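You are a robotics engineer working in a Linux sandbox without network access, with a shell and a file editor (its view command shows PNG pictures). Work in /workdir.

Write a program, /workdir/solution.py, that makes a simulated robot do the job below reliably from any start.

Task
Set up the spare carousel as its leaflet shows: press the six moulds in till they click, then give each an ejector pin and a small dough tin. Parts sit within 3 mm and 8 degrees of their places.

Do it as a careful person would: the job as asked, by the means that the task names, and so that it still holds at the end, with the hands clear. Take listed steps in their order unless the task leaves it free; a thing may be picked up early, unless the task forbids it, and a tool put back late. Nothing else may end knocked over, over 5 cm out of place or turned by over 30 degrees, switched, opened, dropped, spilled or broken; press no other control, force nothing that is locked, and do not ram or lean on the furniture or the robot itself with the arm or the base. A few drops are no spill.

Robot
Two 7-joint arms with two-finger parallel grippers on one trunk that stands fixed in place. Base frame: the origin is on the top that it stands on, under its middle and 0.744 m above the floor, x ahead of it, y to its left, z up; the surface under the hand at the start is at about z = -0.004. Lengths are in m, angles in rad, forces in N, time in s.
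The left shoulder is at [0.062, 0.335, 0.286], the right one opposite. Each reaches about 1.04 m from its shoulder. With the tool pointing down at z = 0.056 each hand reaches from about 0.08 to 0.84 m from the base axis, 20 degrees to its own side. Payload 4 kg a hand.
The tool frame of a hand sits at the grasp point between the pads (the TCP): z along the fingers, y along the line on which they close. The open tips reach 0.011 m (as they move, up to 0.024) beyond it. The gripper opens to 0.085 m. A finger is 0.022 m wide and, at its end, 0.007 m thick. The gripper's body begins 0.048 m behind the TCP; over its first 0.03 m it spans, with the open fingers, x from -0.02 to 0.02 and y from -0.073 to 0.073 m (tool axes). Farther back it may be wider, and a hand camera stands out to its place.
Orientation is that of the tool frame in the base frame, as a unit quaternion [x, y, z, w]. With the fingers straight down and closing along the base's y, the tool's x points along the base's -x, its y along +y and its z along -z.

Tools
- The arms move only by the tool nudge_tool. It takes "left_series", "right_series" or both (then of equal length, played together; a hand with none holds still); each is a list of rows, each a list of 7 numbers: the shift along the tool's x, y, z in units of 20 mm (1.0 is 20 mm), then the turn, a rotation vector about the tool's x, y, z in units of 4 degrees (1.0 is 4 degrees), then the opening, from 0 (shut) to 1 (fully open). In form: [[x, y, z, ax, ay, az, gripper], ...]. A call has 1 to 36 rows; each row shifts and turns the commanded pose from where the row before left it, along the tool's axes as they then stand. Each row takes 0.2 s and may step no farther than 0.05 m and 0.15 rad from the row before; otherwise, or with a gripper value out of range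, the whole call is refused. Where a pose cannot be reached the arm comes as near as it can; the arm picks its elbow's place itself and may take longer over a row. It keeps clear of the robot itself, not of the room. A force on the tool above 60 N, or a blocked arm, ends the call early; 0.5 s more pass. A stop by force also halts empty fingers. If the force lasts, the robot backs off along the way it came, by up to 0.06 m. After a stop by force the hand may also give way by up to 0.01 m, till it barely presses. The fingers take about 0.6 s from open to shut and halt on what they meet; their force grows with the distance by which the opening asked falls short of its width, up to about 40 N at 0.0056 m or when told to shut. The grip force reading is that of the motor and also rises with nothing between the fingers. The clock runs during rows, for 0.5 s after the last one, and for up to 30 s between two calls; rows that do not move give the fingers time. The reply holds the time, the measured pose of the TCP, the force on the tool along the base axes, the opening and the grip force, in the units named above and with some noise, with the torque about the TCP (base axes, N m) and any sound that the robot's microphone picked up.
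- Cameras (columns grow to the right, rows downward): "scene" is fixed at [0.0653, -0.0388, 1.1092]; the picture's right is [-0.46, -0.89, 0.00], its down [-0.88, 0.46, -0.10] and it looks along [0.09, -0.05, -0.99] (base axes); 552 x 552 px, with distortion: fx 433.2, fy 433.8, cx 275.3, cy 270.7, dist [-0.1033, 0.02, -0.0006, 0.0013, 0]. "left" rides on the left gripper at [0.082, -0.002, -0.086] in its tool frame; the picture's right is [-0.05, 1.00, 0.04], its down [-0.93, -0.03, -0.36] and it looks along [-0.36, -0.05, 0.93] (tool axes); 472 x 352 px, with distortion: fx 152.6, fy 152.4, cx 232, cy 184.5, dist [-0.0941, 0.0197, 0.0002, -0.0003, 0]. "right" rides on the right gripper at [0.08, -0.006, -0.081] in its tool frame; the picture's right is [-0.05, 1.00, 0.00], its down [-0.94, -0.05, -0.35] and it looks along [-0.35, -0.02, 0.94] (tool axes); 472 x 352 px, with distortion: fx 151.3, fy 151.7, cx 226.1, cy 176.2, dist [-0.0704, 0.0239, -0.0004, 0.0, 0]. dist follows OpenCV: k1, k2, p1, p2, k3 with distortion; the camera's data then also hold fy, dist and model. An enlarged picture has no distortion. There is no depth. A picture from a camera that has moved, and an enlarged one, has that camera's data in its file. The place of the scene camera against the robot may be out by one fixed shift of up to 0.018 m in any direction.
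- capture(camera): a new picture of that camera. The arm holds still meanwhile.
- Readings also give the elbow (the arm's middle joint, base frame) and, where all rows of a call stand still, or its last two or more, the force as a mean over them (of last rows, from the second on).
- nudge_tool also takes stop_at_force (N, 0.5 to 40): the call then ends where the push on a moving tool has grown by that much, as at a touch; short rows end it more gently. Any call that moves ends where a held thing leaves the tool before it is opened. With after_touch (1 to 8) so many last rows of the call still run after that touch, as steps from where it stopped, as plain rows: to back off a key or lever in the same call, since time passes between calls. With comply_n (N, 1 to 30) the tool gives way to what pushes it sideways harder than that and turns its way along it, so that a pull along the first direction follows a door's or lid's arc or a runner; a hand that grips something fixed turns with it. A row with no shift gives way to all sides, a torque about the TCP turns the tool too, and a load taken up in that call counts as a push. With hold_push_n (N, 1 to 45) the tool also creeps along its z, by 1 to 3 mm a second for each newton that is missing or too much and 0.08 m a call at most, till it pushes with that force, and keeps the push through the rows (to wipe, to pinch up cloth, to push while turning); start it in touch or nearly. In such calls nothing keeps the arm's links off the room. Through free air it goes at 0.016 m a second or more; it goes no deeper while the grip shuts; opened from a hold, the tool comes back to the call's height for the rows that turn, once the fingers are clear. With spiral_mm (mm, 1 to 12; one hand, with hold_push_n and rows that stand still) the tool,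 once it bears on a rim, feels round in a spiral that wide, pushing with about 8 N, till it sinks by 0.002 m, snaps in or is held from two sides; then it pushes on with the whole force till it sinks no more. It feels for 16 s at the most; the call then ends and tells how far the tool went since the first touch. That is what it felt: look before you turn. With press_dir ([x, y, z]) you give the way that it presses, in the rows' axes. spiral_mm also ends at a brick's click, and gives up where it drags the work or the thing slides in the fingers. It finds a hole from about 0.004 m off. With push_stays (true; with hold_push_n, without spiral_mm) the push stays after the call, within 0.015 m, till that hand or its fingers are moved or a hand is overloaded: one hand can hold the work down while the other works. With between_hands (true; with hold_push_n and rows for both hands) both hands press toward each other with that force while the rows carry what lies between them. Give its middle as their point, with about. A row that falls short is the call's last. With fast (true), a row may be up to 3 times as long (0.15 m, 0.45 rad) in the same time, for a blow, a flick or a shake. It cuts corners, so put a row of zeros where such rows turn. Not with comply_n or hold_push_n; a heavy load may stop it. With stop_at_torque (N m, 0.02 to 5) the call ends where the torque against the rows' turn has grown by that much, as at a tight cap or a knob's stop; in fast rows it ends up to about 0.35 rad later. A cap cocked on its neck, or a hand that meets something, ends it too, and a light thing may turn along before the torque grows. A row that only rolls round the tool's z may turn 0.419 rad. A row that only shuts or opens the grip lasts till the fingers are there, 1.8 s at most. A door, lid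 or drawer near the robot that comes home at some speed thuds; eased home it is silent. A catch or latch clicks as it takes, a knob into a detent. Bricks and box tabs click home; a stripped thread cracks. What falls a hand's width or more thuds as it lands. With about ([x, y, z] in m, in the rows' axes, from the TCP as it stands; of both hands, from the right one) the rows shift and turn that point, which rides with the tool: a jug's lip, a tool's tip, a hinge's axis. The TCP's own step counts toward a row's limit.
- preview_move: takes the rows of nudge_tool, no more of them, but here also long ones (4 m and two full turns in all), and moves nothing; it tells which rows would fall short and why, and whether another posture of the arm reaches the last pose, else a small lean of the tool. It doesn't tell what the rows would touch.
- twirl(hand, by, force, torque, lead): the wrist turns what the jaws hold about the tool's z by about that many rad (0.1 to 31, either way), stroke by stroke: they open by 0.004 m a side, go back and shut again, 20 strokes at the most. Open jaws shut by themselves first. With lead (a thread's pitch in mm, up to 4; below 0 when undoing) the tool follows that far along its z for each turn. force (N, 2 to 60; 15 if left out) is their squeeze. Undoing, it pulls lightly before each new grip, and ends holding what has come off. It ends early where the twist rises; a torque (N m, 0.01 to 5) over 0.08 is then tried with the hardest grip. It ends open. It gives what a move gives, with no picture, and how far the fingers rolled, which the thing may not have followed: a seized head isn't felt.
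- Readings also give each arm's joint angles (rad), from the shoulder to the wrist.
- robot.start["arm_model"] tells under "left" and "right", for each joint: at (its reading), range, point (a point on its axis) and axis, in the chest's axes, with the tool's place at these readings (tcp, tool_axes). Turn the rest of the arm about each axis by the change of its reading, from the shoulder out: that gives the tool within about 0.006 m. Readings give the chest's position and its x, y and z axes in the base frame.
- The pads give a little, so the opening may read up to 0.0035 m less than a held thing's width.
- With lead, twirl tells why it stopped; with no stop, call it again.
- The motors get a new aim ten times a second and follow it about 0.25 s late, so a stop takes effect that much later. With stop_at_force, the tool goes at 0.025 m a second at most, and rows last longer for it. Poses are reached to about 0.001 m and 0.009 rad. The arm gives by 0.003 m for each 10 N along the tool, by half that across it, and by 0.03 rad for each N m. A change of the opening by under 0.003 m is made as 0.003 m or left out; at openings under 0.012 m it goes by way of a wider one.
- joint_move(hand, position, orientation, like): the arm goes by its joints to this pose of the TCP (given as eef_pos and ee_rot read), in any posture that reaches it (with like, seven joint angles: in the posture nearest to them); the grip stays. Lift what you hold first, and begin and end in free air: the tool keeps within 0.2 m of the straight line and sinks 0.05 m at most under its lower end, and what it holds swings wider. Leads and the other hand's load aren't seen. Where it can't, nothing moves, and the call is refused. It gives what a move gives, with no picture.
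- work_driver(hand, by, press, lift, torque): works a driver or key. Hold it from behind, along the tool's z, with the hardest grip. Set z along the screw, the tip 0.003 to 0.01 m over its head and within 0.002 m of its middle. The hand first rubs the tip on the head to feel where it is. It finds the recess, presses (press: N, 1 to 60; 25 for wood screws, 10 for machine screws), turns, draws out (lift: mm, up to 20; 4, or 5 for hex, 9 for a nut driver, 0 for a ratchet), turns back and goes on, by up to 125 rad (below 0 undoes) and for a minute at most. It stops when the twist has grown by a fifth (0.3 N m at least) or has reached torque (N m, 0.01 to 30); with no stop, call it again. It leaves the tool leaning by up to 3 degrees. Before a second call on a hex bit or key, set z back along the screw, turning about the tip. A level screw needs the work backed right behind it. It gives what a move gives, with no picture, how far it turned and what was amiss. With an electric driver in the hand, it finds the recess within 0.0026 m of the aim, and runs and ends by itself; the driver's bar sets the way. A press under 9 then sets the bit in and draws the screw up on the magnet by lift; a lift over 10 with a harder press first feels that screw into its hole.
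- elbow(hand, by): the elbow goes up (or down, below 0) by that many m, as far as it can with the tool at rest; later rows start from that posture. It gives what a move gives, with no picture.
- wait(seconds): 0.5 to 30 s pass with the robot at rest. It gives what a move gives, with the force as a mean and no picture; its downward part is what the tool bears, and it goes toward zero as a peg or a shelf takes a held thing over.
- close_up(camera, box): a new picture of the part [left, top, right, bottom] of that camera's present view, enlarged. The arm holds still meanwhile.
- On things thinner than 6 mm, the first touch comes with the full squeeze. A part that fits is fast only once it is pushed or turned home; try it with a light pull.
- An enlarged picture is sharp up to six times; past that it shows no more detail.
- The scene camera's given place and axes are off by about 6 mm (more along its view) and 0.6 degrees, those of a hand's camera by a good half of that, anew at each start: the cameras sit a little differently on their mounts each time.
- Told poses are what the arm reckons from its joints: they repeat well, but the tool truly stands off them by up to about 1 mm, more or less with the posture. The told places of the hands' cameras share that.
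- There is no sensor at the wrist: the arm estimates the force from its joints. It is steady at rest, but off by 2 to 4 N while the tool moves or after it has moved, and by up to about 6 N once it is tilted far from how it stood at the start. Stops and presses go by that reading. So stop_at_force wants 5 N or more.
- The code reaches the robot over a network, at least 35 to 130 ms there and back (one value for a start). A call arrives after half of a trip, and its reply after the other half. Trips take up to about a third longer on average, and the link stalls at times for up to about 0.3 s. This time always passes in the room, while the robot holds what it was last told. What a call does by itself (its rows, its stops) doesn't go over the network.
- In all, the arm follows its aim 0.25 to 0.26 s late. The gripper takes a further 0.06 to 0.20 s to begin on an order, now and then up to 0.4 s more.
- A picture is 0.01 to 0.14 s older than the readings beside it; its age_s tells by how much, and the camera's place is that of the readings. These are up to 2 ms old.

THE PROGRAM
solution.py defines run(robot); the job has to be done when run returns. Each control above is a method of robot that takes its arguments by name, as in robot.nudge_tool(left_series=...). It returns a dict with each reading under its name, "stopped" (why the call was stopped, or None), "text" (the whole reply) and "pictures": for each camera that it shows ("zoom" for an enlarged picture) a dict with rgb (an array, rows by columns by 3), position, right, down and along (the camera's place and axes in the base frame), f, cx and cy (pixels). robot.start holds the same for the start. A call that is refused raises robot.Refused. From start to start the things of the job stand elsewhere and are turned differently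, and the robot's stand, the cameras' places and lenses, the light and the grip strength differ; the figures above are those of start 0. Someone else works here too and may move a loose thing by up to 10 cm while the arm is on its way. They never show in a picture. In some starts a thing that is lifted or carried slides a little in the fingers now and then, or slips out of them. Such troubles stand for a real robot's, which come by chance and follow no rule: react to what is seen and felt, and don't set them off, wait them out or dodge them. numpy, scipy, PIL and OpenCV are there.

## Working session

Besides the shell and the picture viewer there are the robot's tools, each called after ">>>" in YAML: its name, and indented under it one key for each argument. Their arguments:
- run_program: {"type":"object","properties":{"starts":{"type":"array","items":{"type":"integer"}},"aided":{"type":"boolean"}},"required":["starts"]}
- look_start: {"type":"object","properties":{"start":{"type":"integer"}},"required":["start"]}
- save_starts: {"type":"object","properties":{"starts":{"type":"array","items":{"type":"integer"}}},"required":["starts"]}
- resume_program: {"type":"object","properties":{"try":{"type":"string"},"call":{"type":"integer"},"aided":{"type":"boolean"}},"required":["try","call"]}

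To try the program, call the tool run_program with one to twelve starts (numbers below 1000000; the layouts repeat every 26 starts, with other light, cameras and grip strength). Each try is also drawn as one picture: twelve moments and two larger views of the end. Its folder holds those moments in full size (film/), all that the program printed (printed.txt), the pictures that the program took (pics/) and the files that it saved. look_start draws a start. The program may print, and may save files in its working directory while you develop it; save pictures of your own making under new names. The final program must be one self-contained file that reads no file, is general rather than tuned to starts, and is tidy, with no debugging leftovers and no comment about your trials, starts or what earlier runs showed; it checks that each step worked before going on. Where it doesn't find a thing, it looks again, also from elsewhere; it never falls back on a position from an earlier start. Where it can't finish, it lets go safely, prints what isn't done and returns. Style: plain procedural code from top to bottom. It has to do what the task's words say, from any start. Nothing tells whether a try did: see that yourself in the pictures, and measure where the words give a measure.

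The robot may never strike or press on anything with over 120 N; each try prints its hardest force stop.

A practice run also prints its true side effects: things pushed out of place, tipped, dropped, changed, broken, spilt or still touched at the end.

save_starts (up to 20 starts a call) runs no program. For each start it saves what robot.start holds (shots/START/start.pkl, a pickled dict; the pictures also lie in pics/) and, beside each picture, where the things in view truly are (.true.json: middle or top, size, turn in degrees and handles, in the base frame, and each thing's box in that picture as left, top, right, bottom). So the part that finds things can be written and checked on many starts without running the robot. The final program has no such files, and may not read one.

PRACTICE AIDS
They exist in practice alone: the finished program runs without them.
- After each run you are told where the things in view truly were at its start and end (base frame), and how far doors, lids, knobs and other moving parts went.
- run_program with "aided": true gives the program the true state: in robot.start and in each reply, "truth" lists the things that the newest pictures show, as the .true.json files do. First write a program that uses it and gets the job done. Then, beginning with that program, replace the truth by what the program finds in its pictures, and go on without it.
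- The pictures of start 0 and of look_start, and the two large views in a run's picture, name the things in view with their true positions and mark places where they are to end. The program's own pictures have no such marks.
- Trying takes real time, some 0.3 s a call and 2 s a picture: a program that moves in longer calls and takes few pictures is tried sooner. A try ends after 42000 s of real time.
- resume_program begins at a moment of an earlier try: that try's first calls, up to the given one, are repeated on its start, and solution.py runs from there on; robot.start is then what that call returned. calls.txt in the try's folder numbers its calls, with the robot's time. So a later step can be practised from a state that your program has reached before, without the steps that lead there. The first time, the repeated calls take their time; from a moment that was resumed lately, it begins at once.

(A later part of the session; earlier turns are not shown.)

View /workdir/dev/v/v34.png

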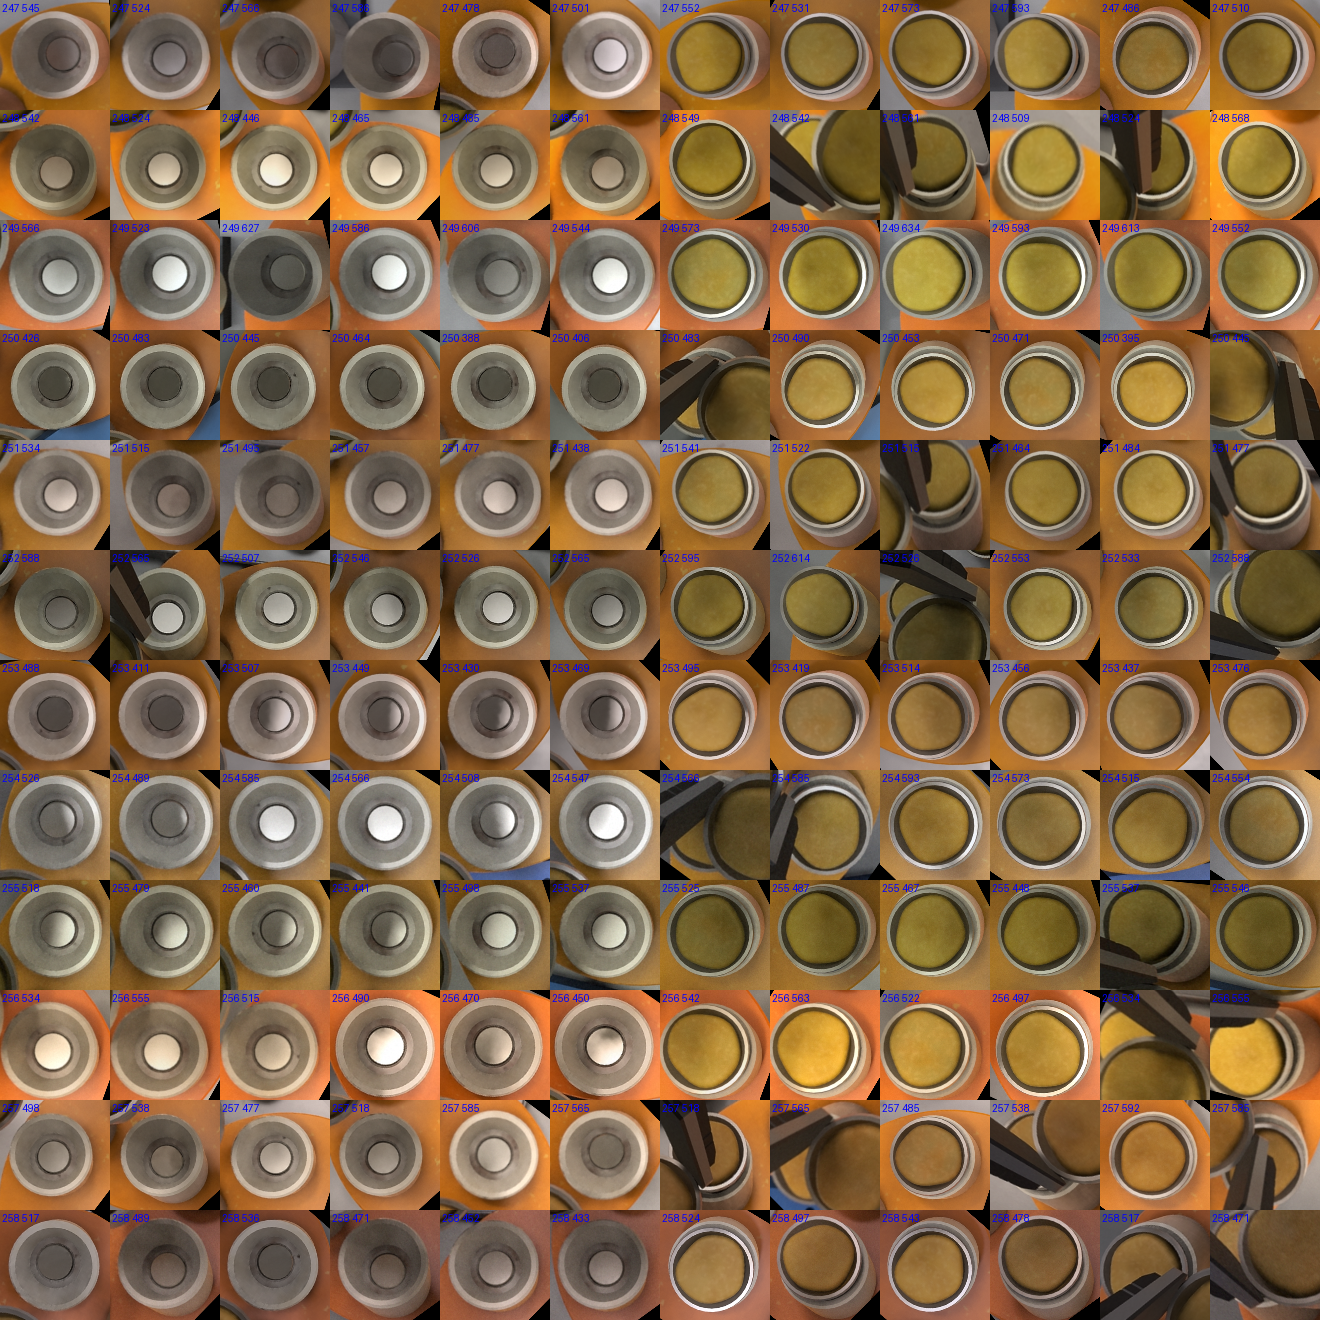

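```bash
cd /workdir && cat > dev/slips34.py <<'E'
import glob
from PIL import Image, ImageDraw
W,H=200,150
rows=[]
for d in sorted(glob.glob('runs/034_*')):
    calls=[l.split() for l in open(d+'/calls.txt') if l[0].isdigit()]
    zs=sorted(glob.glob(d+'/pics/*_zoom.png'))
    cu=[int(c[0]) for c in calls if c[3]=='close_up']
    s=''.join({'close_up':'C','nudge_tool':'n','joint_move':'j','capture':'p','wait':'W'}[c[3]] for c in calls)
    print(d,len(cu),len(zs))
    if d[-3:] in('252','254','256','258'): print(s)
    for c in calls:
        if c[3]=='wait':
            n=int(c[0]); i=sum(k<n for k in cu); print('  ',n,s[n-10:n+30])
            rows.append([(d[-3:]+' #%d'%cu[k],zs[k]) for k in range(i-1,i+6)])
im=Image.new('RGB',(W*7,H*len(rows)))
for r,row in enumerate(rows):
    for c,(t,f) in enumerate(row):
        p=Image.open(f).convert('RGB').resize((W,H)); ImageDraw.Draw(p).text((3,3),t,fill=(255,0,0)); im.paste(p,(c*W,r*H))
im.save('dev/v/s34.png')
for st in (252,254):
    zs=sorted(glob.glob(f'runs/034_start{st}/pics/*_zoom.png'))[22:]
    w,h=140,105
    im=Image.new('RGB',(w*10,h*((len(zs)+9)//10)))
    for i,f in enumerate(zs):
        p=Image.open(f).convert('RGB').resize((w,h)); ImageDraw.Draw(p).text((3,3),f.split('/')[-1][:3],fill=(255,0,0)); im.paste(p,(i%10*w,i//10*h))
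    im.save(f'dev/v/a{st}.png')
E
python3 dev/slips34.py; md5sum solution.py runs/034_start258/solution.py; grep -n -E "open\(|pickle|truth|print\(" solution.py
```

```text
runs/034_start247 107 107
   142 jCnnCnnnnWjnCjCjCnjCnnCnnnnjCnnnnnnnnnjC
   409 nnCnnnnjjWjnCjCjCjjjnjjjjCnnCnnnnjCnnnnn
runs/034_start248 100 100
   458 CnnCnnnnjWjnCjCjCnjCnnCnnnnjCnnnnnnCjCnn
runs/034_start249 113 113
   310 jCnnCnnnnWjnCjCjCnjjCnnCnnnnjjCnnnnnnCjj
   431 jCnnCnnnnWjnCjCjCnjCnnCnnnnjjCnnnnnnCnjj
runs/034_start250 84 84
runs/034_start251 95 95
runs/034_start252 115 115
nnnnjjCCpnpnpjCCpnpnpjCCpnpnpjjjjjjCCpnpnpjCCpnpnpjCCpnpnpjCCpnpnpjCCpnpnpjCCpnpnpjCCpnpnpjjjjCjCjCjCjCnjnnnnjjjjjCjCjCjCjCjjjjjjnCnjCnnCnnnnjCnnnnnnnnnnnnnjjCnnCnnnnjCnnnnnnnnnnnjCnnCnnnnjCnnnnnnnnnnnjCnnCnnnnjCnnnnnnnnnnnnjCnnCnnnnjCnnnnnnnnnnnjCnnCnnnnjjCnnnnnnnnnnnnjCnnCnnnnjCnnnnnnCjCnnCnjjjjjjjjCjjCjCnjjCnnCnnnnjnnnnjnCjCjCnjjjCnnCnnnnjCnnnnnnCjnCjCjCCnjCnnCnnnnjCnnnnnnCjCnnCnnnnjjCnnnnnnCjCnnCnnnnjCnnnnnnCjjCnnCnnnnjjCnnnnnnCjjjjjjnCjCjCCnjCnnCnnnnjCnnnnnnCjCnnCnnnnjCnnnnnnCjCnnCnnnnjjCnnnnnnCjCnnCnnnnjjCnnnnnnnCjjCnnCnnnnjjjCnnnnnnCjjCnnCnnnnjCnnnnnnCjj
runs/034_start253 92 92
runs/034_start254 109 109
nnnnjjjjCCpnpnpjCCpnpnpjCCpnpnpjCCpnpnpjjjjCCpnpnpjCCpnpnpjCCpnpnpjCCpnpnpjCCpnpnpjjCjCjCjCjCnjnnnnjjjjjjCjCjjCjCjCjjjjjjnCnjCnnCnnnnjCnnnnnnnnnnnnnnjCnnCnnnnjCnnnnnnnnnnnnnjCnnCnnnnjCnnnnnnnnnnjjCnnCnnnnjjCnnnnnnnnnnjjCnnCnnnnjCnnnnnnnnnnnnnnjCnnCnnnnjjCnnnnnnnnnnnnnnjCnnCnnnnjCnnnnnnCjCnnCnnnnjCnnnnnnCjCnnCnnnnjCnnnnnnCjCnnCnjjjjjjjCjCjCnjCnnCnnnnjjnnnnjnCjCjCnjCnnCnnnnjjjCnnnnnnCjnCjCjCCnjjCnnCnnnnjCnnnnnnCjCnnCnnnnjCnnnnnnCnjCnnCnnnnjCnnnnnnCjCnnCnnnnjCnnnnnnCjCnnCnnnnjCnnnnnnCjCnnCnnnnjjjCnnnnnnCjCnnCnnnnjCnnnnnnCjCnnCnnnnjjCnnnnnnCjjj
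runs/034_start255 99 99
   274 jCnnCnnnnWjjnCjCjCnjCnnCnnnnjjCnnnnnnCjC
runs/034_start256 97 97
nnnnjjjjjjCCpnpnpjCCpnpnpjCCpnpnpjCCpnpnpjjjjCCpnpnpjCCpnpnpjCCpnpnpjCCpnpnpjCCpnpnpjCCpnpnpjjjCjCjjCjjCjCnjnnnnjjjjjjCjCjCjCjCjjjjjjnCnjCnnCnnnnjCnnnnnnnnnnnnnjjCnnCnnnnjCnnnnnnnnnnnjCnnCnnnnjCnnnnnnnnnnnnjjCnnCnnnnjCnnnnnnnnnnnjCnnCnnnnjCnnnnnnnnnnnnnnjCnnCnnnnjjCnnnnnnnnnnnnnjCnnCnnnnjCnnnnnnCjjCnnCnnnnjjCnnnnnnCjCnnCnnnnjCnnnnnnCjCnnCnnnnjCnnnnnnCjCnnCnnnnjCnnnnnnCjjjnjjjCnnCnnnnjCnnnnnnCnjCnnCnnnnjjCnnnnnnCjCnnCnnnnjjCnnnnnnCjCnnCnnnnjjCnnnnnnCjjjnjjjCnnCnnnnjCnnnnnnCjCnnCnnnnjjCnnnnnnCjCnnCnnnnjjjCnnnnnnnCjjj
runs/034_start257 106 106
   341 CnnCnnnnjWjnCjCjCjjjnjjjjCnnCnnnnjjCnnnn
runs/034_start258 95 95
nnnnjjjjCCpnpnpjCCpnpnpjCCpnpnpjCCpnpnpjjjjCCpnpnpjCCpnpnpjCCpnpnpjCCpnpnpjCCpnpnpjjCjCjCjCjCnjnnnnjjjjjjjCjjCjCjCjCjjjjjjnCnjCnnCnnnnjjCnnnnnnnnnnnjjCnnCnnnnjCnnnnnnnnnnnnnjjCnnCnnnnjCnnnnnnnnnnnnnjCnnCnnnnjjCnnnnnnnnnnnnjCnnCnnnnjCnnnnnnnnnnjCnnCnnnnjjCnnnnnnnnnnnnnjCnnCnnnnjCnnnnnnCjCnnCnnnnjCnnnnnnCjCnnCnnnnjCnnnnnnCjCnnCnnnnjCnnnnnnCjjCnnCnnnnjCnnnnnnCjCnnCnnnnjCnnnnnnCnjjCnnCnnnnjjCnnnnnnCjCnnCnnnnjCnnnnnnCjCnnCnnnnjCnnnnnnCjCnnCnnnnjCnnnnnnCjjjnjjjjCnnCnnnnjjCnnnnnnCjCnnCnnnnjjCnnnnnnCjjjj
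9f962f88ba1b653b32b26b064b5818bf  solution.py
9f962f88ba1b653b32b26b064b5818bf  runs/034_start258/solution.py
1505:            print("A mould was pressed down with full force, but no click was heard.")
1639:        print("Not done: the carousel wasn't found.")
1650:            print(f"Not done: {lacking} of the six seats lack their {kind}.")
```

View /workdir/dev/v/s34.png

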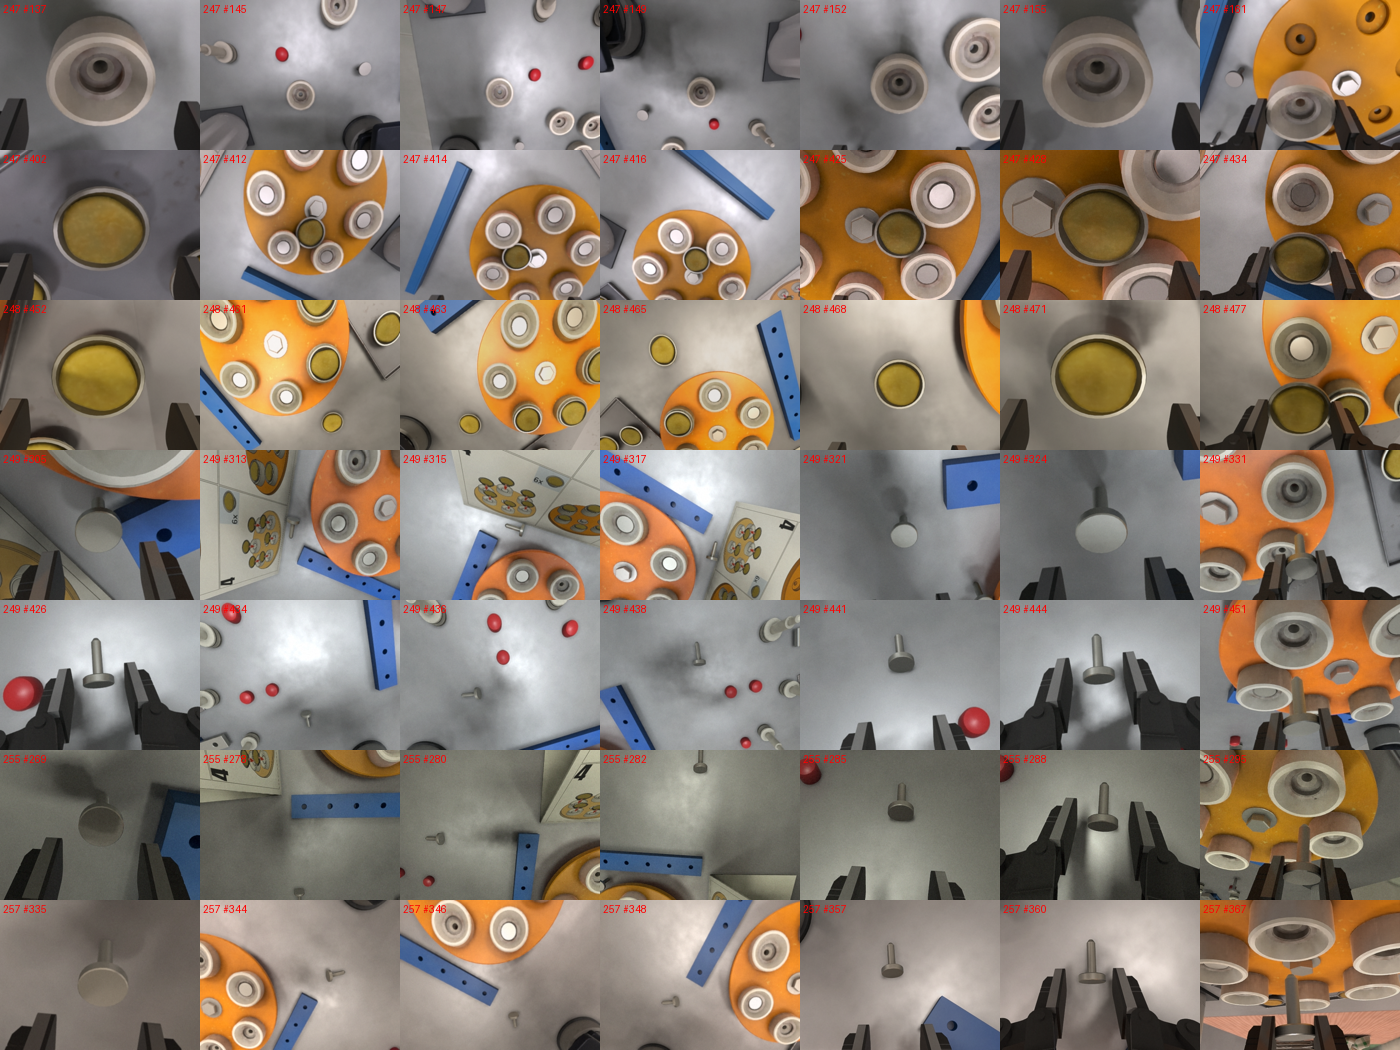

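View /workdir/dev/v/a252.png

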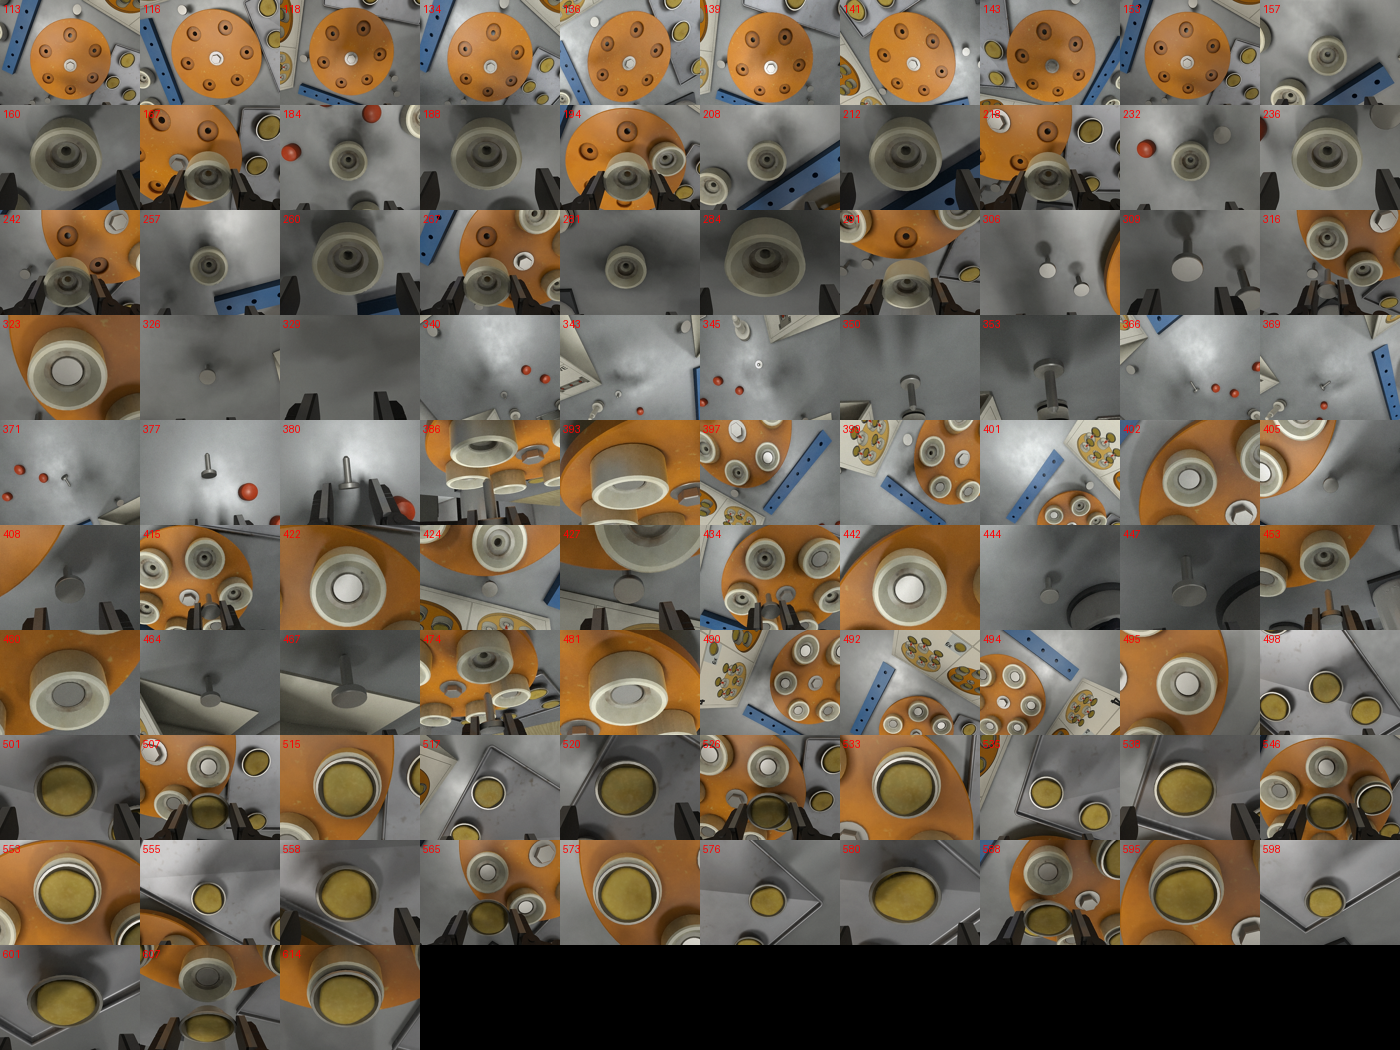

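View /workdir/dev/v/a254.png

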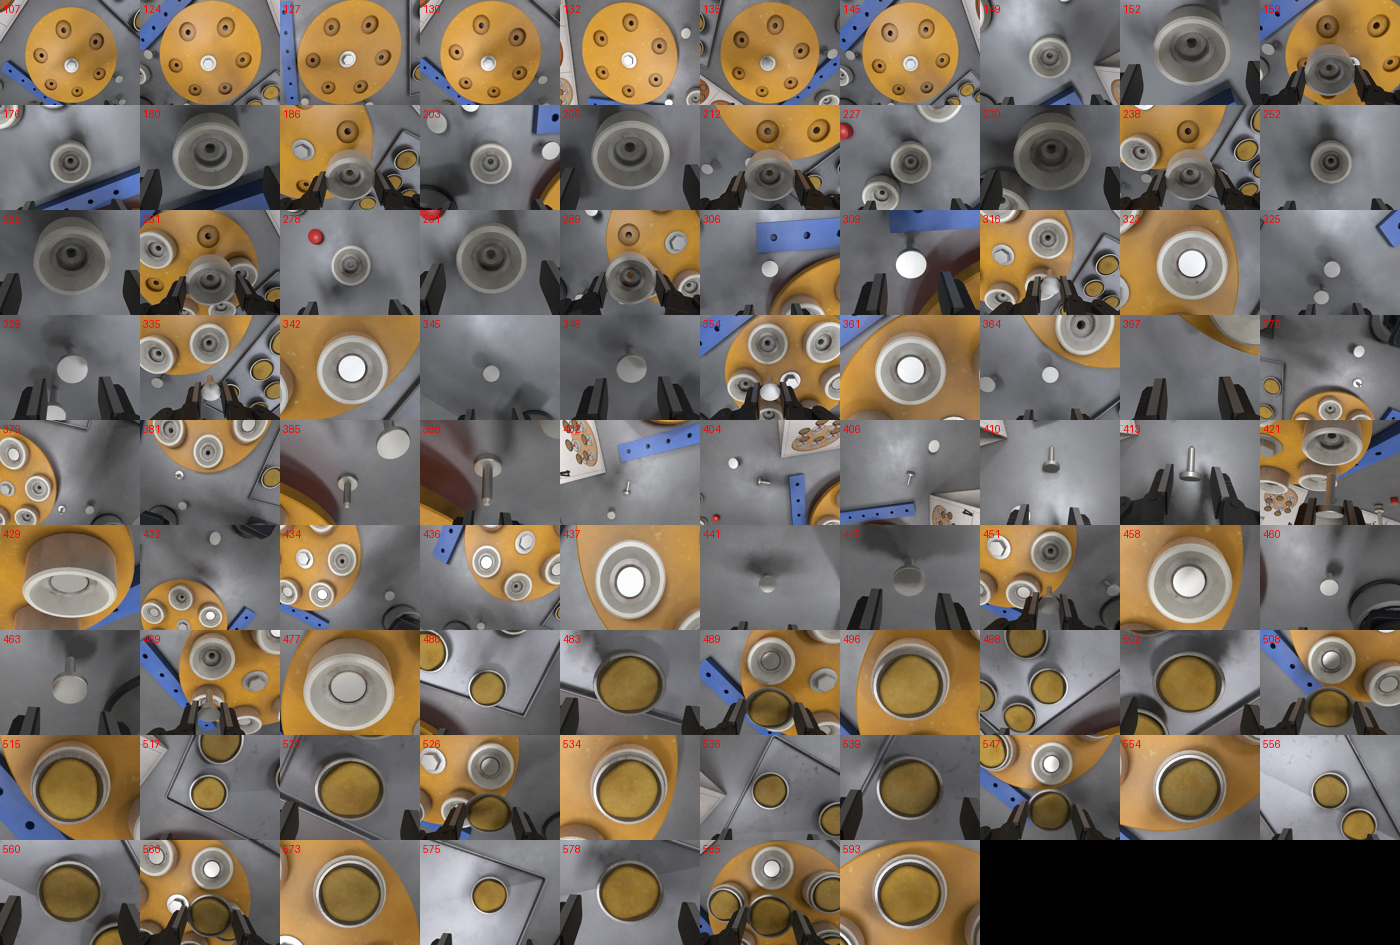

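```bash
cd /workdir && python3 - <<'E'
import glob,re
from PIL import Image, ImageDraw
rows=[]
for d in sorted(glob.glob('runs/034_*')):
    calls=[l.split() for l in open(d+'/calls.txt') if l[0].isdigit()]
    s=''.join({'close_up':'C','nudge_tool':'n','joint_move':'j','capture':'p','wait':'W'}[c[3]] for c in calls)
    zs=sorted(glob.glob(d+'/pics/*_zoom.png'))
    a=s.index('CnnC'); t=s[a-12:]
    t=re.sub('CnnCn{4,}j+Cn{5,9}C','.',t); t=re.sub('CnnCn{4,}j+Cn{9,}','M',t)
    print(d[-3:],re.sub('[nj]','',t))
    for m in re.finditer('CnnCnj',s):
        i=s[:m.start()].count('C')
        if d[-3:] not in ('252','254'): rows.append([(d[-3:],z) for z in zs[i:i+8]])
W,H=170,128
im=Image.new('RGB',(W*8,H*max(len(rows),1)))
for r,row in enumerate(rows):
    for c,(t,f) in enumerate(row):
        p=Image.open(f).convert('RGB').resize((W,H)); ImageDraw.Draw(p).text((3,3),t,fill=(255,0,0)); im.paste(p,(c*W,r*H))
im.save('dev/v/g34.png')
E
```

```text
247 CCCCWCCCMMMMMM......CCWCCC......
248 CCMMMMMM.........CCWCCC...
249 CCCMMMMMM..CCWCCC...CCCCCCCCCCWCCC.......
250 CCMMMMMM............
251 CCMMMMMM............
252 CCMMMMMM.CCCCCCCCCC.CCCC....CCCC......
253 CCMMMMMM......CCCC......
254 CCMMMMMM...CCCCCCCCCC.CCCC........
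255 CMMMMMM.CCWCCC...CCCC........
256 CCMMMMMM............
257 CCMMMMMM...CCWCCC.CCCC........
258 CCMMMMMM............
```

View /workdir/dev/v/g34.png

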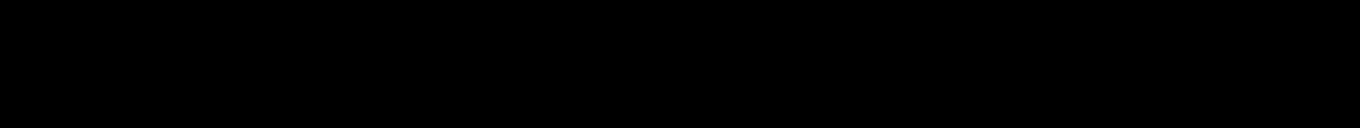

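```bash
cd /workdir && python3 - <<'E'
import glob,re
from PIL import Image, ImageDraw
rows=[]
for st in (249,253,255,257):
    d=f'runs/034_start{st}'
    calls=[l.split() for l in open(d+'/calls.txt') if l[0].isdigit()]
    s=''.join({'close_up':'C','nudge_tool':'n','joint_move':'j','capture':'p','wait':'W'}[c[3]] for c in calls)
    zs=sorted(glob.glob(d+'/pics/*_zoom.png'))
    if st==249:
        i=s[:431].count('C'); print(s[365:435]); rows+= [[(st,z) for z in zs[i-12:i-6]],[(st,z) for z in zs[i-6:i]]]
    else:
        m=list(re.finditer('Cj+Cj+CC',s))[-1]; i=s[:m.start()].count('C'); rows.append([(st,z) for z in zs[i-2:i+4]])
W,H=230,172
im=Image.new('RGB',(W*6,H*len(rows)))
for r,row in enumerate(rows):
    for c,(t,f) in enumerate(row):
        p=Image.open(f).convert('RGB').resize((W,H)); ImageDraw.Draw(p).text((3,3),f"{t} {f.split('/')[-1][:3]}",fill=(255,0,0)); im.paste(p,(c*W,r*H))
im.save('dev/v/h34.png')
E
```

```text
nnnnjCnnnnnnCnjnnnnnjjjjjnCjCjCnjCnnCnnnnjjjnnnnjnCjCjCnjCnnCnnnnWjnCjTraceback (most recent call last):
  File "<stdin>", line 12, in <module>
IndexError: list index out of range
```

View /workdir/dev/v/h34.png

```text
The path /workdir/dev/v/h34.png does not exist. Please provide a valid path.
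```

```bash
cd /workdir && python3 - <<'E'
import glob,re
from PIL import Image, ImageDraw
rows=[]
for st in (249,253,255,257):
    d=f'runs/034_start{st}'
    calls=[l.split() for l in open(d+'/calls.txt') if l[0].isdigit()]
    s=''.join({'close_up':'C','nudge_tool':'n','joint_move':'j','capture':'p','wait':'W'}[c[3]] for c in calls)
    zs=sorted(glob.glob(d+'/pics/*_zoom.png'))
    if st==249:
        i=s[:431].count('C'); rows+= [[(st,z) for z in zs[i-12:i-6]],[(st,z) for z in zs[i-6:i]]]
    else:
        m=list(re.finditer('Cj+Cj+C',s))[-1]; i=s[:m.start()].count('C'); print(st,s[m.start()-30:m.end()+15]); rows.append([(st,z) for z in zs[i-2:i+4]])
W,H=230,172
im=Image.new('RGB',(W*6,H*len(rows)))
for r,row in enumerate(rows):
    for c,(t,f) in enumerate(row):
        p=Image.open(f).convert('RGB').resize((W,H)); ImageDraw.Draw(p).text((3,3),f"{t} {f.split('/')[-1][:3]}",fill=(255,0,0)); im.paste(p,(c*W,r*H))
im.save('dev/v/h34.png')
E
```

```text
253 jjCnnnnnnCjCnnCnnnnjCnnnnnnCjnCjCjCCnjCnnCnnnnjCnn
255 nnnnnCjCnnCnnnnjCnnnnnnCjjCnjnCjCjCnjCnnCnnnnjjCnn
257 jCjjjnjjjjCnnCnnnnjjCnnnnnnCjnCjCjCCnjjCnnCnnnnjCn
```

View /workdir/dev/v/h34.png

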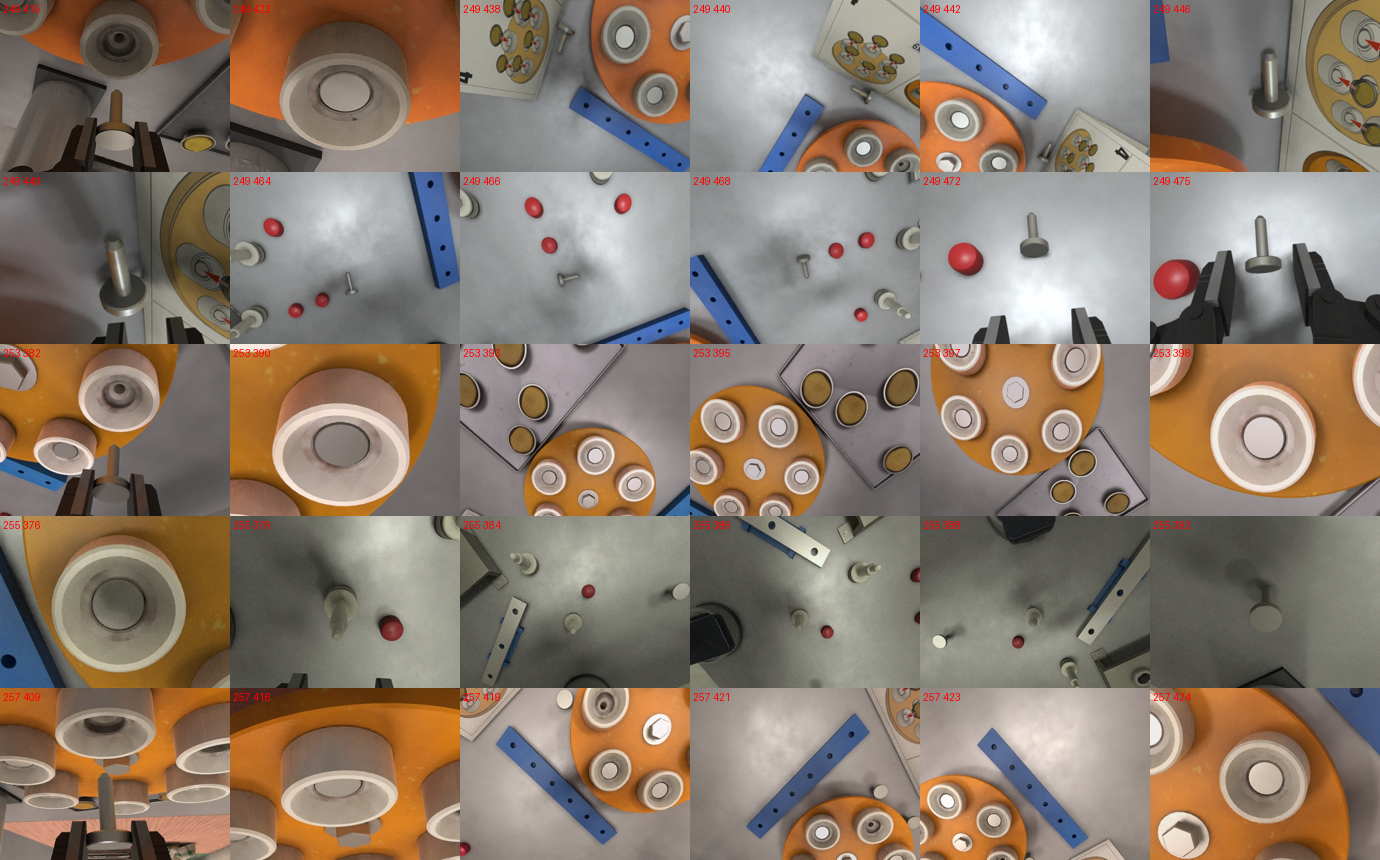

